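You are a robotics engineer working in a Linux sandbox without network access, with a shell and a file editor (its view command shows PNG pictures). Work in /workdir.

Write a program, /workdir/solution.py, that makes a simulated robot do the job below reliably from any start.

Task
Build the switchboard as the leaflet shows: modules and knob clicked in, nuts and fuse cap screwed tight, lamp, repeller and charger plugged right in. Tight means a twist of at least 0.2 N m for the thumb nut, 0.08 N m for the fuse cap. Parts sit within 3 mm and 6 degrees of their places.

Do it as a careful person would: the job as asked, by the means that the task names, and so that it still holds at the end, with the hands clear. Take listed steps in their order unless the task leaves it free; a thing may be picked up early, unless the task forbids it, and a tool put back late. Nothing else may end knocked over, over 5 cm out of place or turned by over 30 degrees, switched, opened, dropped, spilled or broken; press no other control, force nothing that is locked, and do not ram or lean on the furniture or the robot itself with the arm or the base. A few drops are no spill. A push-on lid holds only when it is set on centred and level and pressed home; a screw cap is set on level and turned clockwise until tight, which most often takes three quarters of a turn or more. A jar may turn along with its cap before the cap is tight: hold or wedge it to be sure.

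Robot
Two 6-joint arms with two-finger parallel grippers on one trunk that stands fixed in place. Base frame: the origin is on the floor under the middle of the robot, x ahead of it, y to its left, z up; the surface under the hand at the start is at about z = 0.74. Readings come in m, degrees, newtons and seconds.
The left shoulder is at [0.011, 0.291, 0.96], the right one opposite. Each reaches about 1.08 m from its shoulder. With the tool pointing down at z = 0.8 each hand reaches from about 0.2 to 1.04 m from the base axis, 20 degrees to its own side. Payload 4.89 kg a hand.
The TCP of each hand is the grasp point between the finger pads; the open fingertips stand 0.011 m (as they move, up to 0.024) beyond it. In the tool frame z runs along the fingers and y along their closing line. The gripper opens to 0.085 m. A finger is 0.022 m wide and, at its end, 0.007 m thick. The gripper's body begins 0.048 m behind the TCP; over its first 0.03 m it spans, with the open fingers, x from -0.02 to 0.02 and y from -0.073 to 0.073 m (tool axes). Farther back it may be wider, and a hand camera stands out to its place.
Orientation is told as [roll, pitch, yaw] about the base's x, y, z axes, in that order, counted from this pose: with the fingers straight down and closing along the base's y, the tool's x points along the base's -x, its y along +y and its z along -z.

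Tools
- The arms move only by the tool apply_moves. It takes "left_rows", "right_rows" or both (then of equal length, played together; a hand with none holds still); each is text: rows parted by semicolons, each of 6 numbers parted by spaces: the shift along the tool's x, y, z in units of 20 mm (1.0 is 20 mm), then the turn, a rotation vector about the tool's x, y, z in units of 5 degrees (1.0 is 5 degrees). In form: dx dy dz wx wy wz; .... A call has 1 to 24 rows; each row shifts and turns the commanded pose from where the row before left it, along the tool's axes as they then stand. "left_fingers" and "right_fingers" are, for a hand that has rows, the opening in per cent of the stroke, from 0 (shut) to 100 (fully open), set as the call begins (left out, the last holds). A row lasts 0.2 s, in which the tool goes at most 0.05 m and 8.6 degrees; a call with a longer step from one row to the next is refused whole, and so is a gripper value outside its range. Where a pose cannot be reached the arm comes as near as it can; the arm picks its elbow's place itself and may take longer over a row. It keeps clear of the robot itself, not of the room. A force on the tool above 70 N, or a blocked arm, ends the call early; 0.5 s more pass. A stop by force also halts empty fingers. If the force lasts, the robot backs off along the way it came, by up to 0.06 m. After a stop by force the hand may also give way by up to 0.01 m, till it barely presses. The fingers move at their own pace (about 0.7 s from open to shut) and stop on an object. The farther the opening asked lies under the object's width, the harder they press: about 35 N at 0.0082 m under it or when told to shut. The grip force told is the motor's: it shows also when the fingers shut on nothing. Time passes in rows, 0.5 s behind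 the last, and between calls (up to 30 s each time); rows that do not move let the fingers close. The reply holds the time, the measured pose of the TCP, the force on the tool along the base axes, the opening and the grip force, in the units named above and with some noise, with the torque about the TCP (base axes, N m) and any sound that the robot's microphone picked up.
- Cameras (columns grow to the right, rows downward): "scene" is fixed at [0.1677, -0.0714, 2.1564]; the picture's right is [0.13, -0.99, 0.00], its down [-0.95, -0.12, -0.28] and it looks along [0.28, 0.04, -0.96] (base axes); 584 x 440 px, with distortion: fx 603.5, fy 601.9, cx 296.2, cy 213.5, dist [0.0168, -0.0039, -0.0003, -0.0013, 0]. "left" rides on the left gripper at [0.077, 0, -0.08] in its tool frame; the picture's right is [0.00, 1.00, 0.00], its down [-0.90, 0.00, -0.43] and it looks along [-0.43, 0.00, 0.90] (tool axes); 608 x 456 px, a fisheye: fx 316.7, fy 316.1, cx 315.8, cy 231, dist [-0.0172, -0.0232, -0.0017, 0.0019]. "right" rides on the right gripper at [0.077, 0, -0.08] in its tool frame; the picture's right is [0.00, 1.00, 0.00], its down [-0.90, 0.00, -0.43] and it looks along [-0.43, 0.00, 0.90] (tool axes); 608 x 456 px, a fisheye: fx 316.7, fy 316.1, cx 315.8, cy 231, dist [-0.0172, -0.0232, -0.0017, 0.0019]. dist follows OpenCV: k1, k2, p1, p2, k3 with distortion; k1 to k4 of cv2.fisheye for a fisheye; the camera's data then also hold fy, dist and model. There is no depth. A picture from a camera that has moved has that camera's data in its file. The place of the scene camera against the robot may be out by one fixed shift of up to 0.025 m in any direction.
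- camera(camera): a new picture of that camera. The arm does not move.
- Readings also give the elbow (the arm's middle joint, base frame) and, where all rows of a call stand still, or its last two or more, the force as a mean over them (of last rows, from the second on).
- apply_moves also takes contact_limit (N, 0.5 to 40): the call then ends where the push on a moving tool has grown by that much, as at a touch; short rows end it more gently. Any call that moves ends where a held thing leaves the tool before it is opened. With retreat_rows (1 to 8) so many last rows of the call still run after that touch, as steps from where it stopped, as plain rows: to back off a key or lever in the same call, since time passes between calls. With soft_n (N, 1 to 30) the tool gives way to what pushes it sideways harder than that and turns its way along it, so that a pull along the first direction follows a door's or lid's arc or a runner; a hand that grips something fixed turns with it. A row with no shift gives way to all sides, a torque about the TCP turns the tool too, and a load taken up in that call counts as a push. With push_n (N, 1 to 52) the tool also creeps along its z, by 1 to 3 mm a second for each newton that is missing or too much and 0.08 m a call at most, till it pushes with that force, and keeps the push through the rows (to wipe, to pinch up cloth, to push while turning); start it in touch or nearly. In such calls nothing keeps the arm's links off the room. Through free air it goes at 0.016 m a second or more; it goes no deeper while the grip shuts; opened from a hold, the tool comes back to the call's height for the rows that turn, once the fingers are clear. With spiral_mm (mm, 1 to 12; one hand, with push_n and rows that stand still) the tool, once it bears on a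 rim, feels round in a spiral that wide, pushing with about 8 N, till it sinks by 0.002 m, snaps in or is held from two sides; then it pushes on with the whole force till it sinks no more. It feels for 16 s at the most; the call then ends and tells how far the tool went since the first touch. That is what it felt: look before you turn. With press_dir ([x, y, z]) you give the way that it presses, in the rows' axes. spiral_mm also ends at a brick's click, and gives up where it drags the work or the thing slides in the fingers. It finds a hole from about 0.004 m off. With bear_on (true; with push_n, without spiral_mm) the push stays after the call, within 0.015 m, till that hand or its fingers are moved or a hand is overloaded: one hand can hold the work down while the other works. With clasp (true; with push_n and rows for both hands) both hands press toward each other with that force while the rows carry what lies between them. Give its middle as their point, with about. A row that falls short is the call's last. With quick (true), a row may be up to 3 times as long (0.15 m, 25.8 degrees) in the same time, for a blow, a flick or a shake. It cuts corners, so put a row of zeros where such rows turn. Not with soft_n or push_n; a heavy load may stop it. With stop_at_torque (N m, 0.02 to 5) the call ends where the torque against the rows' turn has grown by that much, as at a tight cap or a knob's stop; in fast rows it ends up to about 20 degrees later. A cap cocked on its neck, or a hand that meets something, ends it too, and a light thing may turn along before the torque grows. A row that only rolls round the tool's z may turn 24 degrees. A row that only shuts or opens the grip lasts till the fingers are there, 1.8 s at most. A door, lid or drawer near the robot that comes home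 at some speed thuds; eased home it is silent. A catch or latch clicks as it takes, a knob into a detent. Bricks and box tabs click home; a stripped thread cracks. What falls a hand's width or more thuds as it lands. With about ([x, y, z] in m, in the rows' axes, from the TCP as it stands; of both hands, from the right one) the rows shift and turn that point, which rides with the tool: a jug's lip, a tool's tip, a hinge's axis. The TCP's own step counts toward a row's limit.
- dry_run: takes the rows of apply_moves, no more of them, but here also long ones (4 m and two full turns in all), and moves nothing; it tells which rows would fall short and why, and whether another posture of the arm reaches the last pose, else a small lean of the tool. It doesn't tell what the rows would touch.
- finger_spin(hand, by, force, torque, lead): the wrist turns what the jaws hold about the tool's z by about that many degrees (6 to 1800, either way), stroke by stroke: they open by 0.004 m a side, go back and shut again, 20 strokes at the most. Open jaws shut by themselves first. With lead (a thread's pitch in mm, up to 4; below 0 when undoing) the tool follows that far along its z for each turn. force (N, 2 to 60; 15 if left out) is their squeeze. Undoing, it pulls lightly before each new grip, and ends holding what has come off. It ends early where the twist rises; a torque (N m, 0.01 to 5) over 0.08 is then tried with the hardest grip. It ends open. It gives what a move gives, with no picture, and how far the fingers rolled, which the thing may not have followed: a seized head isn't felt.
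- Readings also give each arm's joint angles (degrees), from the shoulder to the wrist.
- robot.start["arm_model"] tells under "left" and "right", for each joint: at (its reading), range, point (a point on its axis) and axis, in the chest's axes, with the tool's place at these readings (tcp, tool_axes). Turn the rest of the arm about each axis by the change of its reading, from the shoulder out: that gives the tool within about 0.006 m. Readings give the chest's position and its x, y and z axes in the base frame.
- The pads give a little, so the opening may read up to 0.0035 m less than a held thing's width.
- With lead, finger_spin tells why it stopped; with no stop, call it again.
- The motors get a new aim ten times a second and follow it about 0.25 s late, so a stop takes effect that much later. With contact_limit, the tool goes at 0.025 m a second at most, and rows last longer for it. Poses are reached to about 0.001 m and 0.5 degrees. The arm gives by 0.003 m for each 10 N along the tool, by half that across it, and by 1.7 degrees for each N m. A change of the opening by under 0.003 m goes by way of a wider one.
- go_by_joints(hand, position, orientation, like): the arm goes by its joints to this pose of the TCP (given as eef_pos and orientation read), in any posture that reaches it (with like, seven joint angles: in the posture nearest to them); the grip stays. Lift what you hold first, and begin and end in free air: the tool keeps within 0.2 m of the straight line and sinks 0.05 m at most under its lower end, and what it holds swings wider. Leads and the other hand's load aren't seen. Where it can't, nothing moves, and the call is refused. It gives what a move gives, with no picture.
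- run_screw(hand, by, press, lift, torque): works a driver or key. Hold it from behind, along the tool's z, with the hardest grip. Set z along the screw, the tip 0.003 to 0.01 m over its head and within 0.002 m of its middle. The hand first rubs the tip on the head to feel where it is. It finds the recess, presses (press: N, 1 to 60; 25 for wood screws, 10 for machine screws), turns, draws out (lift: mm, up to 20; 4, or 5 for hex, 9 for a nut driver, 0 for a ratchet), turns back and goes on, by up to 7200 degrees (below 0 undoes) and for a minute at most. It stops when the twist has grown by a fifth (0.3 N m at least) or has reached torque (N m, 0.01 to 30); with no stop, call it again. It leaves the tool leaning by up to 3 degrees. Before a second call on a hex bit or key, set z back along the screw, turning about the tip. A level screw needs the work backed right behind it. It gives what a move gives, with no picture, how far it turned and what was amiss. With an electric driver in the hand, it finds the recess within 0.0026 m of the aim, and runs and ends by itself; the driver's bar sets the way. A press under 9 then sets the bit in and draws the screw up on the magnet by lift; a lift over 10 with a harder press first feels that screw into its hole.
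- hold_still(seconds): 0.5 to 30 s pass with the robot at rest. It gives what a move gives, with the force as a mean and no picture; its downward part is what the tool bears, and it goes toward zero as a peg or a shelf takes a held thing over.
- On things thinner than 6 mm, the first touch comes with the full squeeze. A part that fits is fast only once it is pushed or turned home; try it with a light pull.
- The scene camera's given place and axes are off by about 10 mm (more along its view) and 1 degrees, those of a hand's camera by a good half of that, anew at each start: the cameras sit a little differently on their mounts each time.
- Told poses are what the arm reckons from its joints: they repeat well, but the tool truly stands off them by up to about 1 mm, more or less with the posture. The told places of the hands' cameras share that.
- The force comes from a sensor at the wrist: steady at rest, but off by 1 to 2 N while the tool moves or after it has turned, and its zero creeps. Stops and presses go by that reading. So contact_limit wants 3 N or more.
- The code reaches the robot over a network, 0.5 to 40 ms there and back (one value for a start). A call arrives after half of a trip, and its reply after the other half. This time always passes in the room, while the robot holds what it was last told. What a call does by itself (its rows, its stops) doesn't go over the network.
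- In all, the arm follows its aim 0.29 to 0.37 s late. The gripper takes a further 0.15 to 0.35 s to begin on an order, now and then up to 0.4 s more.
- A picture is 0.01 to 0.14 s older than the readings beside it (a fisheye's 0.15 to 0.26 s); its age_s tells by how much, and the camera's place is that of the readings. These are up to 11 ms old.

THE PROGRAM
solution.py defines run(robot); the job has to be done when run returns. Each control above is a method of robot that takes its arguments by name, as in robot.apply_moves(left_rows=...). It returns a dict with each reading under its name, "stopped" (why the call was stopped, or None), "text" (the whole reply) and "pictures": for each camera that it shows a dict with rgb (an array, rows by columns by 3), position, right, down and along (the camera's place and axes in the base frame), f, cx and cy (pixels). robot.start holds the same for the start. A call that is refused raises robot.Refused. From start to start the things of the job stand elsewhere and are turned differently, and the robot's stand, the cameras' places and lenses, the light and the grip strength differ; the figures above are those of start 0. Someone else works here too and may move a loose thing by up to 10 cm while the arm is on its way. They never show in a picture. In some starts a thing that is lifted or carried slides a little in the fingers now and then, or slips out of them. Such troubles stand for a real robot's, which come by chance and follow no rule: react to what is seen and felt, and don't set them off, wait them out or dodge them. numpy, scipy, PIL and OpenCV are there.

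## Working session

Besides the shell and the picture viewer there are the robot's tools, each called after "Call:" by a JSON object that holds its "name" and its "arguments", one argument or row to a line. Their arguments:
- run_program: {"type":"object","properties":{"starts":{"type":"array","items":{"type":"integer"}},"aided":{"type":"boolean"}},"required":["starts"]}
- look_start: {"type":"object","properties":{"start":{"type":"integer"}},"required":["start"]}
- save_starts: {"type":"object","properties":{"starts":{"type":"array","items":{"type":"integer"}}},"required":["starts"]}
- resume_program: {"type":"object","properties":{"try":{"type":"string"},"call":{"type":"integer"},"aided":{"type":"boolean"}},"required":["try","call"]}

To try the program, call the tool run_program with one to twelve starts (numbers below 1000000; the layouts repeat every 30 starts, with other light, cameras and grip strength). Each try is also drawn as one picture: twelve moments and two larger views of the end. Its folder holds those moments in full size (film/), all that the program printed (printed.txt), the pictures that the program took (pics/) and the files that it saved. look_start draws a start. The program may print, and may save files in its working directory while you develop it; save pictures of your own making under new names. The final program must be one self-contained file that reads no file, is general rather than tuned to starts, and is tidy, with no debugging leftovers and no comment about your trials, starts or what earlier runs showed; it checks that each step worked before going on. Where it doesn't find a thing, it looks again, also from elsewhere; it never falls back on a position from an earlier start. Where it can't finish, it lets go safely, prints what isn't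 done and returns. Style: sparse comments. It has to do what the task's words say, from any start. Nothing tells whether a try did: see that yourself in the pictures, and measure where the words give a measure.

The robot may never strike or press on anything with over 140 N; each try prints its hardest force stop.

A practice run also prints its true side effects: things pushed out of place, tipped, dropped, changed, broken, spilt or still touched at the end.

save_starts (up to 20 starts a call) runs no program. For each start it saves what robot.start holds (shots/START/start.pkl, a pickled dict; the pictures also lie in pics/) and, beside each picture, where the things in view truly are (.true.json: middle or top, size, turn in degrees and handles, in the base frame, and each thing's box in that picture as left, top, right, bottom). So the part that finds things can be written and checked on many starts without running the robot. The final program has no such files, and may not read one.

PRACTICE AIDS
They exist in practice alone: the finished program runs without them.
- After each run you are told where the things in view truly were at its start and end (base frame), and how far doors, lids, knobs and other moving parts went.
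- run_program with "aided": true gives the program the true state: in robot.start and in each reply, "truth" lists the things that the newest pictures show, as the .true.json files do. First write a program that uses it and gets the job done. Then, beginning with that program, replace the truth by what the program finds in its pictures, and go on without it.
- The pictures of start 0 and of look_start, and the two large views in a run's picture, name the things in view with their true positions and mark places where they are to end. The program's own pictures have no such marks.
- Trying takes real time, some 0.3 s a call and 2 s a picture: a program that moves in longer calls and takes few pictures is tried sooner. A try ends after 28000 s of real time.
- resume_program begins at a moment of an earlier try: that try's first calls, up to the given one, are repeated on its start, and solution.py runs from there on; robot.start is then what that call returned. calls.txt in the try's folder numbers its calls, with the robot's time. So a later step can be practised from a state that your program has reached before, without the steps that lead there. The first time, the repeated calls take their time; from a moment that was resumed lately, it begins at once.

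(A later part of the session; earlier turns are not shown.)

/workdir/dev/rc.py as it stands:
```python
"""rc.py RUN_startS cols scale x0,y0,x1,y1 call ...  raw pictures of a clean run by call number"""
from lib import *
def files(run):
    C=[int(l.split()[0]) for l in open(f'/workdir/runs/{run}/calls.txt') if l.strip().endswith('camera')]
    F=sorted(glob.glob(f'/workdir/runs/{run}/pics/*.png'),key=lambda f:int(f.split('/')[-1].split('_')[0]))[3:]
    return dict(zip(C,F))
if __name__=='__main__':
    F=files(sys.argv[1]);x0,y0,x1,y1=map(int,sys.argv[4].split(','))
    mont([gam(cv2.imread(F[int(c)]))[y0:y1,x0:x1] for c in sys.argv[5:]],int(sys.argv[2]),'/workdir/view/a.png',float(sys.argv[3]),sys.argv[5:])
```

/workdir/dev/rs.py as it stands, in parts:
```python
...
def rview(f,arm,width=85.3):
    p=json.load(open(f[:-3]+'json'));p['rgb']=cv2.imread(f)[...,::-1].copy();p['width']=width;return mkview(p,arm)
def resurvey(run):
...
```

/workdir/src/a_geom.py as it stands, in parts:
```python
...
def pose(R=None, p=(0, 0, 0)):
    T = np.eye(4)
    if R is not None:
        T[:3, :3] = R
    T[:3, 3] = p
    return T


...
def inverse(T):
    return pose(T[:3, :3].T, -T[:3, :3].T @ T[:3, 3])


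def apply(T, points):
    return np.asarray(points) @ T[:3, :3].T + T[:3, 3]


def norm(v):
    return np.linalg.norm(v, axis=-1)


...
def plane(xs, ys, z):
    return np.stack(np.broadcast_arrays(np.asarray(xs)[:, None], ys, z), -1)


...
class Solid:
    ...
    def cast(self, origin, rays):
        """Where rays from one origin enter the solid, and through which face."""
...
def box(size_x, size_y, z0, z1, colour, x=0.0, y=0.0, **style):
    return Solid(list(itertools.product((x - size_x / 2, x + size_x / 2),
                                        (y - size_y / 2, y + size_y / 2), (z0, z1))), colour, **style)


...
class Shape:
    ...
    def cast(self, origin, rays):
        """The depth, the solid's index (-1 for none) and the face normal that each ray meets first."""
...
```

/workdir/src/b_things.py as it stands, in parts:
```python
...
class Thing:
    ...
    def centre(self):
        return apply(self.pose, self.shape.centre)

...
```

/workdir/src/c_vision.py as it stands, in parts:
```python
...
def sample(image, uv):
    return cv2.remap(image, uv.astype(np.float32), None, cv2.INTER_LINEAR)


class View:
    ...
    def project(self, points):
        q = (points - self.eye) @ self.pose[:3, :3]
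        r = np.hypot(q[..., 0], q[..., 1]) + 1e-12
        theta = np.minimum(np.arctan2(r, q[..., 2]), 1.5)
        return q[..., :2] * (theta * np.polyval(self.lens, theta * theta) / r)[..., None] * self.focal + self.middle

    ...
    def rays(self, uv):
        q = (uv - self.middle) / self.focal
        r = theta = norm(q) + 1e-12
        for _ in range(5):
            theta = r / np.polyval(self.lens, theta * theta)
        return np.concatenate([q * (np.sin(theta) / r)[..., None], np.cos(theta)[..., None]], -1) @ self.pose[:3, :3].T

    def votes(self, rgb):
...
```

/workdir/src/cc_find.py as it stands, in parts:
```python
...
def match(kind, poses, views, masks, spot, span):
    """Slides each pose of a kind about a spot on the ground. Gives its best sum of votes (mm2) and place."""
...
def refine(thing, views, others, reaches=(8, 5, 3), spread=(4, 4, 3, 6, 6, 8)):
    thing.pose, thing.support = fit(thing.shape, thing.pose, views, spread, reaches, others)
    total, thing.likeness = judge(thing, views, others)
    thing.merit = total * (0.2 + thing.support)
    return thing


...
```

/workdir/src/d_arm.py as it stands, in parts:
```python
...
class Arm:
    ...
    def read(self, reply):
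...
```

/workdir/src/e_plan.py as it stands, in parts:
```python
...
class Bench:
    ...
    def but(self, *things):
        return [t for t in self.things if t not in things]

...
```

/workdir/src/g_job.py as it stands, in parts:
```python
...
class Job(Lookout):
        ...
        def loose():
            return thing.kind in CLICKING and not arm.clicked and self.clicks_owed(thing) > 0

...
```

View /workdir/view/a.png

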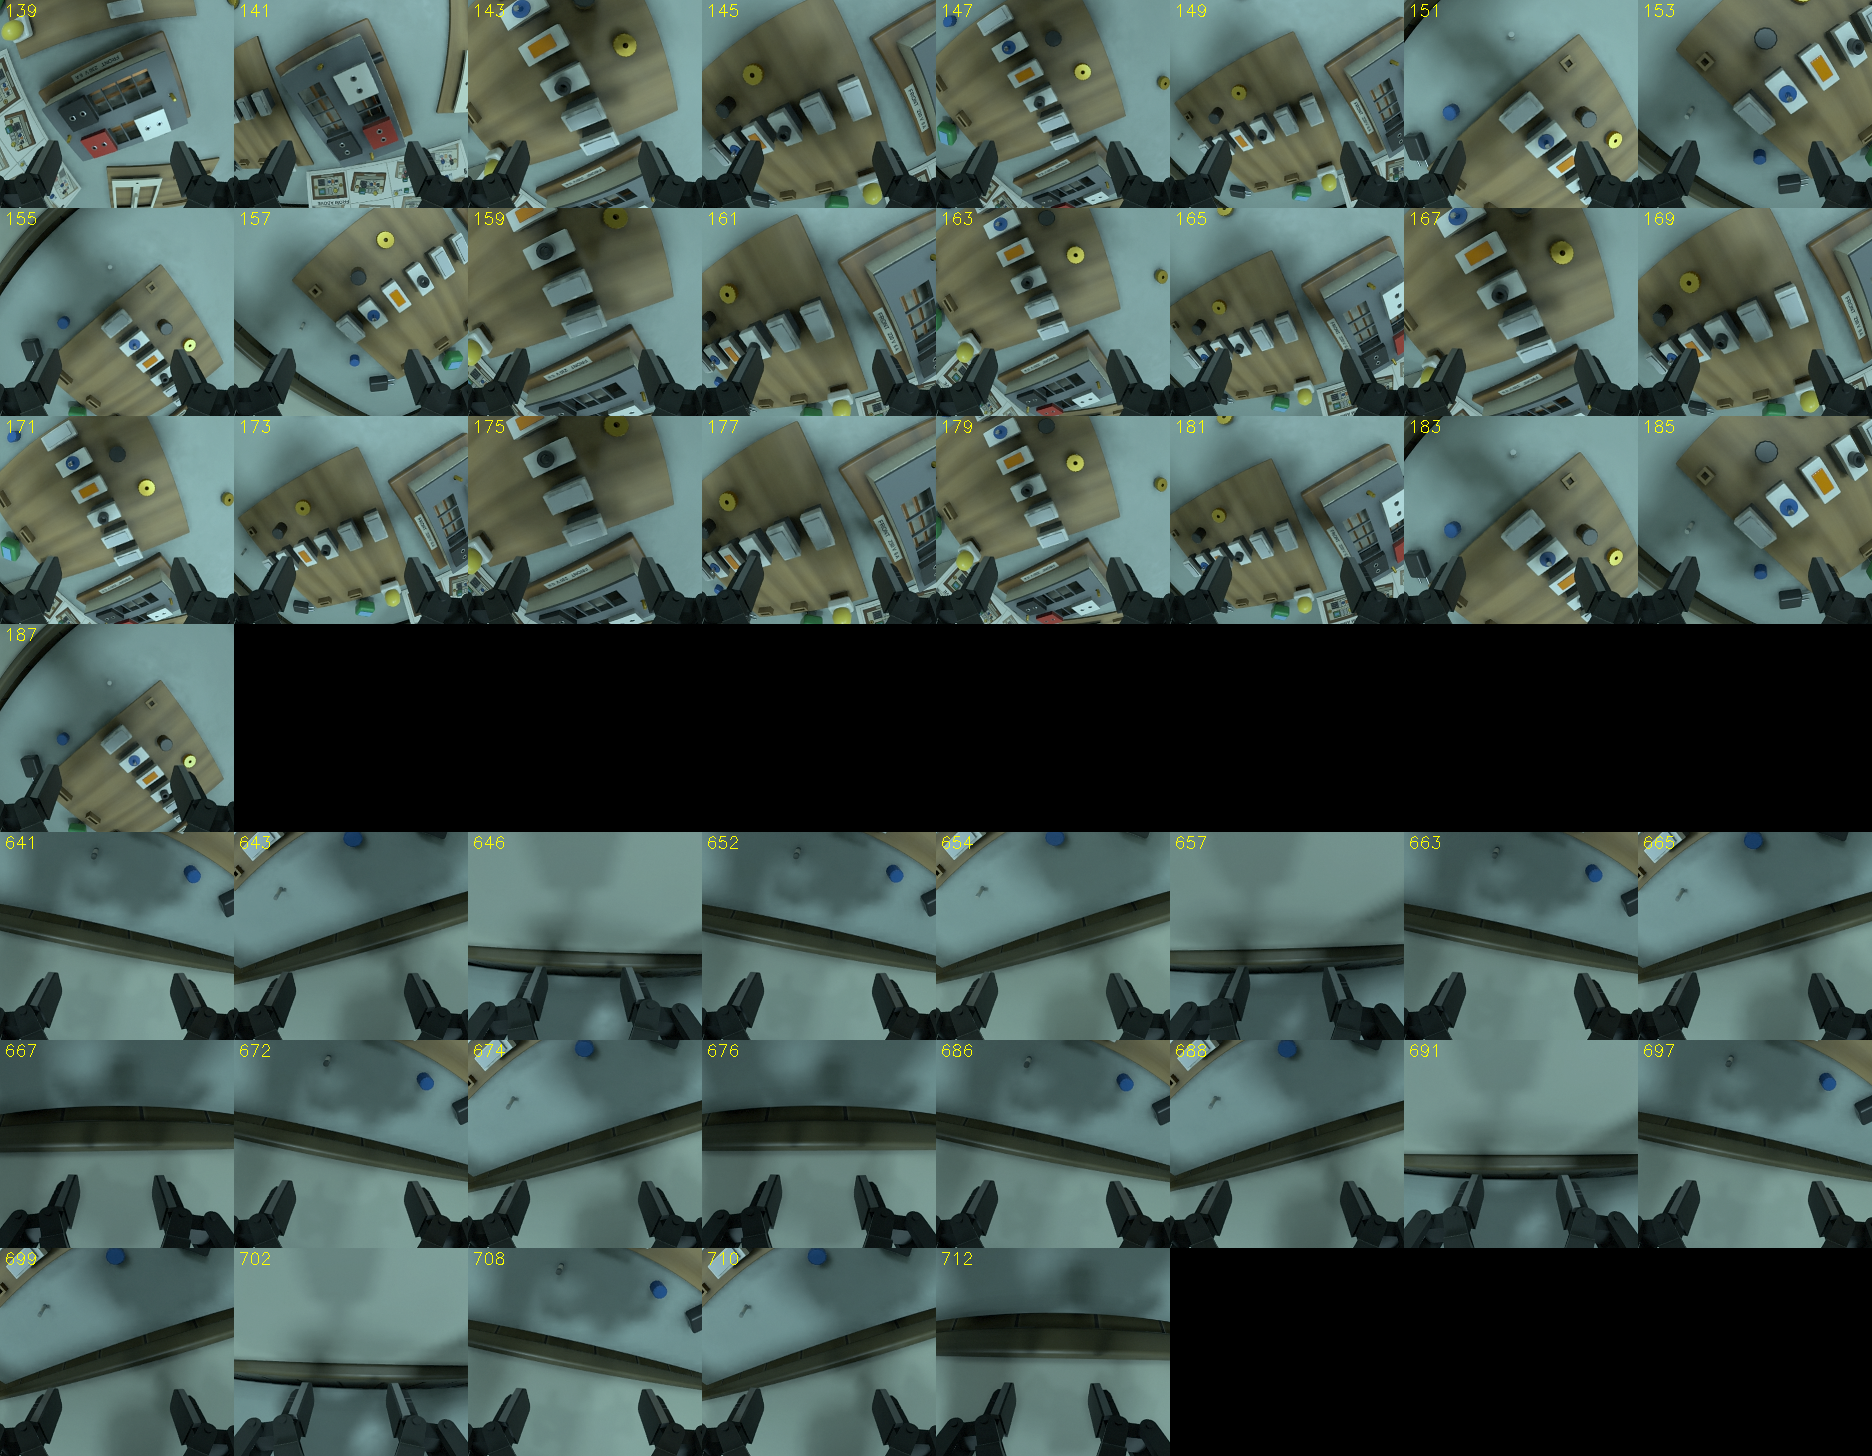

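```bash
cd /workdir; sed -n '/^def bench_colour(/,/^def /p' src/*.py; cat > dev/t34.py <<'EOF'
from rs import *
def tones(t,v,others):
    uv=v.project(apply(t.pose,t.kind.skin));lo,hi=uv.min(0),uv.max(0)
    uv=plane(np.arange(lo[0],hi[0]),np.arange(lo[1],hi[1]),0)[...,:2];rays=v.rays(uv.reshape(-1,2))
    d,w,_=t.shape.cast(apply(inverse(t.pose),v.eye),rays@t.pose[:3,:3])
    c=np.where(w>=0,t.shape.colours[w],-1).reshape(uv.shape[:2]);rgb=sample(v.image,uv);vo=v.votes(rgb);lv=rgb/v.arm.white+.03
    X=np.stack([np.log(lv[...,0]/lv[...,1]),np.log(lv[...,2]/lv[...,1]),np.log(lv.mean(-1))],-1)
    for k in np.unique(c[c>=0]):
        m=ndimage.binary_erosion(c==k,iterations=2)
        if m.sum()>20:print('     col',k,m.sum(),np.round(np.median(X[m],0),3).tolist(),np.round(X[m].std(0),3).tolist(),'vote %.2f'%vo[m][:,k].mean())
if __name__=='__main__':
    j,F=resurvey('050_start401');b=j.bench;print(j.right.white,j.left.white,b.low)
    print([(t.kind.name,six(t.pose)[:3].round().tolist()) for t in b.loose()])
    for cs,y in((143,145),-.199),((151,153),-.375),((159,161),-.155),((147,149),-.199):
        t=min(b.loose(),key=lambda t:norm(t.centre[:2]-(.703,y)));V=[rview(F[c],j.right) for c in cs]
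        o=[x for x in b.but(t) if 'socket' not in x.kind.name];r=refine(copy.copy(t),V,o);print(cs,t.kind.name,'s%.2f l%.2f'%(r.support,r.likeness))
        for v in V:tones(r,v,o)
    for c,box in(207,(230,40,400,200)),(641,(280,40,430,140)),(197,(120,40,250,170)):
        v=rview(F[c],j.right);lv=(v.image[box[1]:box[3],box[0]:box[2]]/j.right.white+.03).reshape(-1,3)
        X=np.c_[np.log(lv[:,0]/lv[:,1]),np.log(lv[:,2]/lv[:,1]),np.log(lv.mean(-1))]
        for a in np.arange(-.8,.2,.2):
            m=abs(X[:,2]-a)<.1
            if m.sum()>50:print('bench',c,np.round(np.median(X[m],0),3).tolist(),np.round(X[m].std(0),3).tolist())
EOF
python dev/t34.py
```

```text
def bench_colour(views):
    spots = np.stack(np.meshgrid(np.arange(0.3, 0.9, 0.005), np.arange(-0.5, 0.4, 0.005), BENCH_Z), -1)[:, :, 0]
    pixels = []
    for view in views:
        uv = view.project(spots)
        pixels.append(sample(cv2.blur(view.image, (5, 5)), uv)[sample(view.free, uv) > 0.9] + 1)
    pixels = np.concatenate(pixels)
    tint = np.log(pixels[:, ::2] / pixels[:, 1:2])
    bins = np.arange(-0.35, 0.2, 0.01)
    counts = ndimage.gaussian_filter(np.histogram2d(*tint.T, (bins, bins))[0], 1)
    peak = bins[list(np.unravel_index(counts.argmax(), counts.shape))] + 0.005
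    alike = norm(tint - peak) < 0.03
    return np.insert(np.exp(tint[alike].mean(0)), 1, 1) * np.median(pixels[alike, 1])


# ---------------------------------------------------------------- finding things

LOOSE_FIT = (20, 12, 6, 3), (10, 10, 8, 4, 4, 4)
ROUGH_FIT = (12, 8, 5, 3), (5, 5, 5, 10, 10, 10)
GOOD_MATCH, FAIR_MATCH = 1.05, 0.85


def beyond_tray(things, points):
[100.87 142.43 141.44] [122.6  128.27 106.62] [ 0.31 -0.57]
[('cover', [773.0, 320.0, 762.0]), ('grid', [479.0, 294.0, 755.0]), ('red socket', [789.0, -245.0, 748.0]), ('repeller', [920.0, -263.0, 755.0]), ('lamp', [866.0, -180.0, 765.0]), ('thumb nut', [630.0, -249.0, 748.0]), ('thumb nut', [489.0, -167.0, 740.0]), ('white socket', [789.0, -170.0, 749.0]), ('switch', [703.0, -375.0, 748.0]), ('dimmer', [703.0, -331.0, 748.0]), ('pilot light', [703.0, -287.0, 748.0]), ('switch', [703.0, -155.0, 748.0]), ('switch', [703.0, -199.0, 748.0]), ('fuse module', [703.0, -243.0, 748.0]), ('knob', [780.0, -432.0, 741.0]), ('black socket', [789.0, -320.0, 749.0]), ('charger', [889.0, -421.0, 751.0]), ('fuse cap', [647.0, -313.0, 749.0]), ('fuse', [653.0, -449.0, 740.0])]
(143, 145) switch s0.63 l0.29
     col 2 2961 [0.03400000184774399, 0.012000000104308128, -0.17000000178813934] [0.017999999225139618, 0.03999999910593033, 0.289000004529953] vote 0.47
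     col 4 516 [-0.125, -0.04800000041723251, -1.9160000085830688] [0.02800000086426735, 0.024000000208616257, 0.10599999874830246] vote 0.28
     col 2 2852 [0.023000000044703484, 0.0010000000474974513, -0.382999986410141] [0.023000000044703484, 0.026000000536441803, 0.13199999928474426] vote 0.07
     col 4 147 [-0.05299999937415123, -0.06599999964237213, -1.8830000162124634] [0.03500000014901161, 0.03099999949336052, 0.15000000596046448] vote 0.79
(151, 153) switch s0.62 l0.14
     col 2 3048 [0.024000000208616257, 0.009999999776482582, -0.2150000035762787] [0.01600000075995922, 0.026000000536441803, 0.11400000005960464] vote 0.09
     col 2 3028 [0.023000000044703484, 0.00800000037997961, -0.34200000762939453] [0.026000000536441803, 0.027000000700354576, 0.1289999932050705] vote 0.13
     col 4 358 [-0.0, -0.04800000041723251, -1.6649999618530273] [0.020999999716877937, 0.027000000700354576, 0.06700000166893005] vote 0.92
(159, 161) switch s0.58 l0.29
     col 2 2981 [0.03200000151991844, 0.014000000432133675, -0.24500000476837158] [0.017999999225139618, 0.03999999910593033, 0.2709999978542328] vote 0.29
     col 4 527 [-0.1340000033378601, -0.04600000008940697, -1.965000033378601] [0.02800000086426735, 0.019999999552965164, 0.08399999886751175] vote 0.25
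     col 2 2809 [0.02800000086426735, -0.003000000026077032, -0.28999999165534973] [0.02500000037252903, 0.02800000086426735, 0.13099999725818634] vote 0.24
     col 4 108 [-0.024000000208616257, -0.09799999743700027, -1.7890000343322754] [0.028999999165534973, 0.02800000086426735, 0.20100000500679016] vote 0.86
(147, 149) switch s0.73 l0.60
     col 2 1397 [0.0430000014603138, 0.04100000113248825, 0.13099999725818634] [0.02199999988079071, 0.05700000002980232, 0.35600000619888306] vote 0.77
     col 4 287 [-0.05000000074505806, -0.14000000059604645, -2.005000114440918] [0.03099999949336052, 0.02800000086426735, 0.0729999989271164] vote 0.77
     col 2 1329 [0.02800000086426735, 0.010999999940395355, -0.23000000417232513] [0.020999999716877937, 0.023000000044703484, 0.15199999511241913] vote 0.38
     col 4 99 [-0.08399999886751175, -0.03799999877810478, -1.9359999895095825] [0.04500000178813934, 0.041999999433755875, 0.16099999845027924] vote 0.57
bench 207 [0.26499998569488525, -0.3140000104904175, -0.8339999914169312] [0.12399999797344208, 0.13699999451637268, 0.061000000685453415]
bench 207 [-0.028999999165534973, -0.03099999949336052, -0.5260000228881836] [0.024000000208616257, 0.02199999988079071, 0.020999999716877937]
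bench 207 [-0.02199999988079071, -0.02199999988079071, -0.40799999237060547] [0.07400000095367432, 0.07599999755620956, 0.057999998331069946]
bench 207 [-0.013000000268220901, -0.008999999612569809, -0.19900000095367432] [0.006000000052154064, 0.004999999888241291, 0.05700000002980232]
bench 207 [-0.0010000000474974513, -0.0010000000474974513, 0.007000000216066837] [0.004999999888241291, 0.004000000189989805, 0.03999999910593033]
bench 641 [-0.04899999871850014, -0.010999999940395355, -0.7139999866485596] [0.00800000037997961, 0.007000000216066837, 0.03999999910593033]
bench 641 [-0.04399999976158142, -0.006000000052154064, -0.6690000295639038] [0.00800000037997961, 0.00800000037997961, 0.05700000002980232]
bench 641 [-0.03200000151991844, -0.0010000000474974513, -0.4819999933242798] [0.004999999888241291, 0.004999999888241291, 0.013000000268220901]
bench 197 [-0.02800000086426735, -0.029999999329447746, -0.5180000066757202] [0.006000000052154064, 0.006000000052154064, 0.013000000268220901]
bench 197 [-0.026000000536441803, -0.023000000044703484, -0.45100000500679016] [0.006000000052154064, 0.007000000216066837, 0.057999998331069946]
bench 197 [-0.014999999664723873, -0.007000000216066837, -0.2199999988079071] [0.004999999888241291, 0.004999999888241291, 0.05400000140070915]
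bench 197 [-0.012000000104308128, -0.003000000026077032, -0.07000000029802322] [0.004000000189989805, 0.003000000026077032, 0.024000000208616257]
```

```bash
cd /workdir && python - <<'EOF'
import glob,re,collections,numpy as np
D=collections.defaultdict(list);G=[]
for f in sorted(glob.glob('runs/0[34]*/log.txt')):
    if int(f[5:8]) not in (34,35,40,41,42,45,46):continue
    L=open(f).read().split('\n')
    for i,l in enumerate(L):
        m=re.match(r'#\s+refine study (.*?) \[.* s([-\d.]+) l([-\d.]+)',l)
        if m:
            nxt=next((x for x in L[i+1:i+12] if 'EVENT gone' in x or re.match(r'#\s+study',x)),'')
            if 'gone' in nxt:G.append((m[1],float(m[2]),float(m[3]),f[5:18]))
            else:D[m[1]].append((float(m[2]),float(m[3]),f[5:18]))
for k,v in D.items():
    a=np.array([x[:2] for x in v]);print(k,len(v),'s',np.percentile(a[:,0],[2,10,50]).round(2),'l',np.percentile(a[:,1],[2,10,50]).round(2),sorted([x for x in v if x[0]>.6],key=lambda x:x[1])[:2])
print(sorted(G,key=lambda g:-g[1])[:25])
EOF
```

```text
grid 63 s [0.72 0.74 0.79] l [0.84 0.86 0.88] [(0.77, 0.84, '046_start237/'), (0.81, 0.85, '042_start1022')]
white socket 66 s [0.71 0.73 0.8 ] l [0.85 0.88 0.89] [(0.76, 0.84, '040_start128/'), (0.77, 0.85, '040_start138/')]
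red socket 65 s [0.71 0.73 0.79] l [0.78 0.83 0.84] [(0.72, 0.57, '040_start128/'), (0.87, 0.78, '042_start1023')]
black socket 64 s [0.46 0.68 0.76] l [0.69 0.81 0.84] [(0.72, 0.65, '041_start1016'), (0.74, 0.72, '041_start1007')]
switch 234 s [0.52 0.63 0.7 ] l [0.46 0.62 0.74] [(0.68, 0.43, '035_start100/'), (0.62, 0.5, '042_start1020')]
fuse module 64 s [0.71 0.72 0.76] l [0.74 0.83 0.85] [(0.75, 0.7, '041_start1011'), (0.71, 0.73, '035_start99/l')]
pilot light 59 s [0.69 0.79 0.82] l [0.7  0.77 0.79] [(0.8, 0.64, '040_start128/'), (0.68, 0.69, '041_start1005')]
dimmer 64 s [0.7  0.75 0.79] l [0.64 0.78 0.8 ] [(0.7, 0.62, '035_start110/'), (0.7, 0.7, '035_start110/')]
cover 66 s [0.72 0.76 0.81] l [0.91 0.92 0.92] [(0.75, 0.91, '041_start1016'), (0.77, 0.91, '042_start1026')]
thumb nut 159 s [0.67 0.72 0.78] l [0.63 0.69 0.75] [(0.78, 0.62, '045_start178/'), (0.71, 0.63, '040_start128/')]
fuse 200 s [0.59 0.64 0.74] l [0.6  0.6  0.74] [(0.64, 0.6, '035_start104/'), (0.68, 0.6, '035_start99/l')]
knob 87 s [0.71 0.74 0.83] l [0.69 0.74 0.79] [(0.74, 0.67, '042_start1022'), (0.75, 0.68, '042_start1027')]
fuse cap 67 s [0.31 0.71 0.76] l [0.53 0.69 0.76] [(0.72, 0.67, '042_start1030'), (0.79, 0.67, '046_start239/')]
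charger 115 s [0.53 0.6  0.72] l [0.76 0.8  0.85] [(0.72, 0.76, '034_start95/l'), (0.74, 0.78, '042_start1045')]
repeller 77 s [0.58 0.7  0.76] l [0.69 0.79 0.84] [(0.72, 0.66, '040_start128/'), (0.74, 0.76, '042_start1027')]
lamp 83 s [0.65 0.7  0.81] l [0.8  0.84 0.86] [(0.76, 0.77, '040_start128/'), (0.77, 0.82, '040_start128/')]
[('fuse', 0.82, 0.16, '042_start1027'), ('switch', 0.55, 0.49, '035_start88/l'), ('switch', 0.54, 0.48, '035_start88/l'), ('fuse', 0.51, 0.32, '041_start1005'), ('switch', 0.51, 0.54, '045_start178/'), ('fuse', 0.44, 0.4, '042_start1027'), ('fuse', 0.39, 0.6, '041_start1016'), ('fuse', 0.38, 0.62, '041_start1016'), ('fuse', 0.36, 0.12, '042_start1027'), ('fuse', 0.35, 0.04, '041_start1016'), ('fuse', 0.34, 0.15, '041_start1016'), ('switch', 0.32, 0.51, '035_start49/l'), ('switch', 0.3, 0.43, '035_start49/l'), ('fuse', 0.28, 0.15, '041_start1016'), ('switch', 0.24, 0.43, '035_start49/l'), ('fuse', 0.24, 0.15, '041_start1016'), ('fuse', 0.19, 0.03, '041_start1016'), ('switch', 0.06, -0.49, '034_start114/'), ('knob', 0.06, -0.96, '045_start192/'), ('knob', 0.05, -0.96, '035_start112/'), ('fuse cap', 0.04, -0.54, '034_start101/'), ('black socket', 0.04, -0.47, '034_start117/'), ('knob', 0.04, -0.96, '042_start1020'), ('fuse module', 0.04, -0.91, '042_start1022'), ('repeller', 0.04, -0.86, '045_start169/')]
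```

```bash
cd /workdir; wc -l src/*.py solution.py; cat src/c_vision.py
```

```text
   233 src/a_geom.py
   226 src/b_things.py
   272 src/c_vision.py
   323 src/cc_find.py
   174 src/d_arm.py
   258 src/e_plan.py
   210 src/f_look.py
   305 src/g_job.py
  2001 solution.py
  4002 total


# ---------------------------------------------------------------- pictures

# Each colour from shade to glare, against the bench: log R/G, log B/G, log brightness, spreads of the first two.
TONES = {
    BENCH: [(0, -.07, -1, .014, .03), (0, -.02, -.35, .009, .016), (0, 0, .15, .008, .012)],
    WOOD: [(.37, -.5, -1.45, .05, .08), (.31, -.38, -.6, .035, .06), (.29, -.3, -.35, .035, .06),
           (.19, -.08, -.15, .03, .04)],
    WHITE: [(.11, -.15, -.8, .045, .06), (.07, -.02, -.2, .022, .035), (.055, .045, .4, .015, .022),
            (.02, .06, .6, .03, .05)],
    CREAM: [(.125, -.21, -.9, .03, .045), (.11, -.13, -.3, .02, .03), (.08, -.04, .45, .013, .022)],
    DARK: [(.28, -.42, -1.95, .06, .09), (.1, -.15, -1.85, .07, .08), (.03, -.03, -1.45, .04, .05),
           (.04, .01, -.9, .022, .03), (.05, .05, -.1, .013, .02)],
    GREY: [(.18, -.28, -1.4, .07, .09), (.035, 0, -.9, .022, .035), (.025, .055, -.2, .01, .016)],
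    RED: [(1.15, -.6, -1.5, .16, .15), (1.2, -.17, -.65, .15, .07), (.6, 0, -.15, .09, .04), (.25, .05, .3, .05, .03)],
    GREEN: [(-.55, -.85, -1.6, .13, .12), (-.66, -.58, -.7, .08, .08), (-.25, -.2, -.1, .06, .06)],
    BLUE: [(-.4, .3, -1.6, .16, .17), (-.55, .62, -.75, .12, .09), (-.3, .5, -.45, .08, .07), (-.08, .26, 0, .05, .06)],
    SKY: [(-.31, .15, -1, .05, .07), (-.31, .29, .15, .025, .03)],
    YELLOW: [(.22, -1.25, -1, .04, .17), (.19, -1.05, 0, .022, .11), (.13, -.55, .3, .025, .12)],
    BRASS: [(.48, -1.8, -1.2, .13, .35), (.31, -1.2, -.6, .035, .25), (.28, -.95, .2, .035, .13),
            (.05, -.55, .45, .05, .15), (.02, -.12, .62, .03, .07)],
    ORANGE: [(.68, -2.3, -.4, .05, .3), (.65, -.9, -.2, .05, .2), (.55, -.8, -.9, .06, .15), (.35, -.35, .3, .07, .1)],
}


@functools.cache
def colour_table():
    """For each tint and brightness, how much (-1 to 1) it speaks for each colour."""
    u, v, light = np.meshgrid(0.06 * np.sinh((np.arange(96) - 46) / 12), 0.08 * np.sinh((np.arange(96) - 54) / 12),
                              np.arange(32) / 10 - 2.4, indexing='ij', sparse=True)
    density = np.zeros((ANY + 1, 96, 96, 32))
    for colour, knots in TONES.items():
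        line = np.concatenate([np.linspace(a, b, 12) for a, b in zip(knots, knots[1:])])
        for u0, v0, light0, du, dv in line:
            density[colour] += (np.exp(-0.5 * ((u - u0) / du) ** 2) / du * np.exp(-0.5 * ((v - v0) / dv) ** 2) / dv
                                * np.exp(-0.5 * ((light - light0) / 0.2) ** 2) / len(line))
    ground = density[BENCH] + density[WOOD]
    things = density.sum(0) - ground
    against = np.array([density[WOOD] + things, density[BENCH] + things] + [ground + 0.03 * things] * (ANY - 1))
    table = (density - against) / (density + against + 0.3)
    table[ANY] = -0.3 * table[:2].max(0)
    table[WOOD] = np.maximum(table[WOOD], -0.5 - 0.5 * table[BENCH])
    table[WHITE] = np.maximum(table[WHITE], np.minimum(0.45 * table[GREY] - 0.55, 4 * (light + 0.85)))
    table[DARK] = np.maximum(table[DARK], np.minimum(np.clip(-2 * (light + 0.95), -1, 0.6),
                                                     0.2 - table[[RED, GREEN, BLUE, BRASS]].max(0)))
    return np.moveaxis(table, 0, -1).astype(np.float32)


def sample(image, uv):
    return cv2.remap(image, uv.astype(np.float32), None, cv2.INTER_LINEAR)


class View:
    def __init__(self, picture, arm):
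        self.arm, self.tool, self.opening = arm, arm.tool.copy(), round(arm.width)
        self.size = picture['rgb'].shape[:2]
        self.focal = np.array([picture['f'], picture['fy']])
        self.middle = np.array([picture['cx'], picture['cy']])
        self.lens = np.r_[picture['dist'][::-1], 1]
        self.image = cv2.GaussianBlur(picture['rgb'].astype(np.float32), (0, 0), 0.7)
        self.place()

    def place(self):
        """Takes up the camera's mount, and marks the pixels that neither the lens's rim nor the hand hides."""
        self.pose = self.tool @ self.arm.mount
        self.eye = self.pose[:3, 3]
        free = np.zeros(self.size, np.uint8)
        cv2.circle(free, tuple(self.middle.astype(int)), int(self.focal[0]), 1, -1)
        for solid in gripper(self.opening).solids[:-3]:
            free &= ~self.cover(apply(self.tool, solid.edges[:, :3]))
        self.free = cv2.erode(free, np.ones((7, 7), np.uint8), borderValue=0).astype(np.float32)

    def project(self, points):
        q = (points - self.eye) @ self.pose[:3, :3]
        r = np.hypot(q[..., 0], q[..., 1]) + 1e-12
        theta = np.minimum(np.arctan2(r, q[..., 2]), 1.5)
        return q[..., :2] * (theta * np.polyval(self.lens, theta * theta) / r)[..., None] * self.focal + self.middle

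    def cover(self, points):
        area = np.zeros(self.size, np.uint8)
        points = points[(points - self.eye) @ self.pose[:3, 2] > 0]
        if len(points):
            cv2.fillConvexPoly(area, cv2.convexHull(self.project(points).round().astype(np.int32)), 1)
        return area

    def rays(self, uv):
        q = (uv - self.middle) / self.focal
        r = theta = norm(q) + 1e-12
        for _ in range(5):
            theta = r / np.polyval(self.lens, theta * theta)
        return np.concatenate([q * (np.sin(theta) / r)[..., None], np.cos(theta)[..., None]], -1) @ self.pose[:3, :3].T

    def votes(self, rgb):
        level = rgb / self.arm.white.astype(np.float32) + 0.03
        u = np.arcsinh(np.log(level[..., 0] / level[..., 1]) / 0.06) * 12 + 46.5
        v = np.arcsinh(np.log(level[..., 2] / level[..., 1]) / 0.08) * 12 + 54.5
        light = np.log(level.mean(-1)) * 10 + 24.5
        votes = colour_table()[u.clip(0, 95).astype(int), v.clip(0, 95).astype(int), light.clip(0, 31).astype(int)]
        for colour in (WHITE, CREAM, BRASS):
            votes[(rgb[..., 0] > 245) & (rgb[..., 1] > 190), colour] = 0.8
        return votes

    def votes_at(self, uv):
        return self.votes(sample(self.image, uv))

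    def agreement(self, profile, colours):
        """How well the colours on the two sides of each step suit those of the shape."""
        votes = self.votes(profile)
        rows = np.arange(len(colours))
        result = 1.0
        for side, own, other in ((votes[:, :-10], *colours.T), (votes[:, 10:], *colours.T[::-1])):
            known = ((own != NOTHING) & (own != ANY))[:, None]
            outside = ((own == NOTHING) & (other != ANY))[:, None]
            result = result * (1 + 0.8 * known * np.minimum(side[rows, :, own], 0)
                               - 0.4 * outside * np.maximum(side[rows, :, other], 0))
        return result


class Change(View):
    """A view that speaks against things where an earlier one from the same place shows the same."""

    def __init__(self, view, before, moved_by):
        vars(self).update(vars(view))
        uv = plane(*map(np.arange, view.size), 0)[..., 1::-1]
        uv = before.project(apply(inverse(moved_by), view.eye + 0.27 * view.rays(uv)))
        free = view.free * sample(before.free, uv) > 0.9
        earlier = before.image * np.median(view.image[free] / (sample(before.image, uv)[free] + 0.1), 0)
        was = min((sample(earlier, uv + step) for step in itertools.product(range(-4, 5), repeat=2)),
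                  key=lambda image: np.abs(image - view.image)[free].mean())
        near = np.ones((3, 3), np.uint8)
        change = np.maximum(view.image - cv2.dilate(was, near), cv2.erode(was, near) - view.image).max(-1)
        fresh = cv2.morphologyEx((free & (change > 3 + 0.08 * was.mean(-1))).astype(np.uint8), cv2.MORPH_OPEN, near)
        self.fresh = cv2.erode(cv2.dilate(fresh, near, iterations=5), near, iterations=4).astype(np.float32)

    def votes_at(self, uv):
        votes, fresh = super().votes_at(uv), sample(self.fresh, uv)[..., None]
        votes[..., ANY] = 1
        return fresh * votes + (1 - fresh) * (votes - 1) / 2


def first_depth(things, eye, rays):
    depth = np.full(len(rays), np.inf)
    for thing in things:
        shape, T, to = thing.shape, thing.pose, thing.centre - eye
        near = np.flatnonzero(to @ to - (rays @ to) ** 2 < shape.radius ** 2)
        if len(near):
            depth[near] = np.minimum(depth[near], shape.cast(apply(inverse(T), eye), rays[near] @ T[:3, :3])[0])
    return depth


class Edges:
    """The steps in colour that a view shows across the outline of a shape."""

    def __init__(self, view, shape, T, reach, others):
        index, across, colours = shape.outline(apply(inverse(T), view.eye))
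        points = apply(T, shape.edges[index, :3])
        uv = view.project(points)
        seen = first_depth(others, view.eye, unit(points - view.eye)) > norm(points - view.eye) - 1.5 * MM
        if len(index):
            seen &= sample(view.free, uv[None])[0] > 0.9
        self.count = seen.sum()
        if not self.count:
            return
        index, across, colours, self.points, self.uv = index[seen], across[seen], colours[seen], points[seen], uv[seen]
        slope = np.stack([view.project(self.points + 1e-5 * e) - self.uv for e in np.eye(3)], -1) / 1e-5
        along = np.einsum('nij,nj->ni', slope, shape.edges[index, 3:6] @ T[:3, :3].T)
        self.length = norm(along) * shape.edges[index, 13]
        along = unit(along)
        normal = along[:, ::-1] * (-1, 1)
        normal *= np.sign(np.einsum('ni,nij,nj->n', normal, slope, across @ T[:3, :3].T))[:, None]
        self.slope = np.einsum('ni,nij->nj', normal, slope)

        steps = np.arange(-reach - 2.5, reach + 2.6, 0.5)
        line = self.uv[:, None] + steps[:, None] * normal[:, None]
        profile = sum(sample(view.image, line + k * along[:, None]) for k in (-1.2, 0, 1.2)) / 3
        change = norm(profile[:, 5:-3] - profile[:, 3:-5])
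        before, here, after = change[:, :-2], change[:, 1:-1], change[:, 2:]
        floor = 2.0 + 0.025 * profile[:, 5:-5].mean(-1)
        strength = (here >= before) * (here > after) * here ** 2 / (here ** 2 + floor ** 2) * (here > 0.6 * floor)
        strength *= sample(view.free, line[:, 5:-5]) * view.agreement(profile, colours)
        offset = steps[5:-5] + 0.25 * (before - after) / np.minimum(before - 2 * here + after, -1e-6)
        best = np.argsort(-strength, 1)[:, :5]
        self.strength = np.take_along_axis(strength, best, 1)
        self.offset = np.take_along_axis(offset, best, 1) * (self.strength > 0)


def fit(shape, start, views, spread, reaches=(8, 4, 3), others=(), axes=None, mount=False):
    """Draws a shape's outline onto the edges in the views.

    spread tells how far the start may be off (mm and degrees, along axes). With mount, the camera's
    turn about the TCP is fitted too. Gives the pose and the share of the outline that lies on edges.
    """
    T = start.copy()
    frame = np.kron(np.eye(2), np.eye(3) if axes is None else axes[:3, :3])
    scale = np.r_[np.array(spread[:3]) * MM, np.radians(spread[3:])]
    rest = [0.01 if mount else 1e-8] * 3 + [0.4 * MM if len(views) > 1 else 1e-8] * (3 * len(views))
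    prior = np.diag(1 / np.r_[scale, rest] ** 2)
    prior[:6, :6] = frame @ prior[:6, :6] @ frame.T
    total, support = np.zeros(len(prior)), 0.0
    for reach in reaches:
        centre = apply(T, shape.centre)
        found, rows = [], []
        for i, view in enumerate(views):
            sway = slice(9 + 3 * i, 12 + 3 * i)
            e = Edges(view, shape, shift(*total[sway]) @ T, reach, others)
            if e.count:
                J = np.zeros((e.count, len(prior)))
                J[:, :3] = J[:, sway] = e.slope
                J[:, 3:6] = np.cross(e.points - centre, e.slope)
                J[:, 6:9] = -np.cross(e.points - view.tool[:3, 3], e.slope) @ view.tool[:3, :3]
                found.append(e)
                rows.append(J)
        if sum(e.count for e in found) < 8:
            return T, 0.0
        J = np.concatenate(rows)
        offset, strength, length = (np.concatenate([getattr(e, name) for e in found])
                                    for name in ('offset', 'strength', 'length'))
        x = np.zeros(len(prior))
        for blur in np.geomspace(reach / 2, max(0.6, reach / 8), 10):
            pull = strength * np.exp(-0.5 * ((offset - (J @ x)[:, None]) / blur) ** 2)
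            hold = pull.sum(1) + 1e-9
            weight = hold / (hold + 0.25) * length / (2 * blur ** 2)
            x = np.linalg.solve(J.T @ (J * weight[:, None]) + prior,
                                J.T @ (weight * (pull * offset).sum(1) / hold) - prior @ total)
        total += x
        T = shift(*x[:3]) @ about(centre, pose(rotation(x[3:6]))) @ T
        close = strength * np.exp(-0.5 * (offset - (J @ x)[:, None]) ** 2)
        support = length @ close.max(1) / length.sum()
        if mount:
            views[0].arm.mount = pose(rotation(x[6:9])) @ views[0].arm.mount
            for view in views:
                view.place()
    return T, support


def find_fingers(views):
    """Shifts the camera's mount till the open fingers stand where the mean of the views shows them."""
    arm = views[0].arm
    mean = copy.copy(views[0])
    mean.image = np.mean([view.image for view in views], 0)
    mean.free = np.ones_like(mean.free)
    solids = gripper(STROKE).solids
    pads = Shape([Solid(s.corners / MM, ANY, crease=80) for s in solids[:2]])
    index, across, colours = gripper(STROKE).outline(arm.mount[:3, 3])
    rim = (colours.min(1) == NOTHING) & (gripper(STROKE).owner[index] < 2)
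    points = gripper(STROKE).edges[index[rim], :3]
    outward = across[rim] * np.where(colours[rim, 1:] == NOTHING, 1.2, -1.2) * MM
    shifts = np.array(list(itertools.product(np.arange(-24, 25, 1.5) * MM, repeat=3)))[::2]
    light = np.minimum(mean.image.mean(-1), 0.7 * np.median(mean.image))
    inside, outside = (sample(light, mean.project(apply(mean.tool, points + s * outward + shifts[:, None])))
                       for s in SIDES)
    T = mean.tool @ shift(*shifts[(outside - inside).sum(1).argmax()])
    T, _ = fit(pads, T, [mean], (3, 3, 3, 1e-3, 1e-3, 1e-3), (6, 4, 3, 3), [Thing(Kind('hand', DARK, solids[2:]), T)])
    arm.mount = inverse(T) @ mean.tool @ arm.mount
    for view in views:
        view.place()


def bench_colour(views):
    spots = np.stack(np.meshgrid(np.arange(0.3, 0.9, 0.005), np.arange(-0.5, 0.4, 0.005), BENCH_Z), -1)[:, :, 0]
    pixels = []
    for view in views:
        uv = view.project(spots)
        pixels.append(sample(cv2.blur(view.image, (5, 5)), uv)[sample(view.free, uv) > 0.9] + 1)
    pixels = np.concatenate(pixels)
    tint = np.log(pixels[:, ::2] / pixels[:, 1:2])
    bins = np.arange(-0.35, 0.2, 0.01)
    counts = ndimage.gaussian_filter(np.histogram2d(*tint.T, (bins, bins))[0], 1)
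    peak = bins[list(np.unravel_index(counts.argmax(), counts.shape))] + 0.005
    alike = norm(tint - peak) < 0.03
    return np.insert(np.exp(tint[alike].mean(0)), 1, 1) * np.median(pixels[alike, 1])
```

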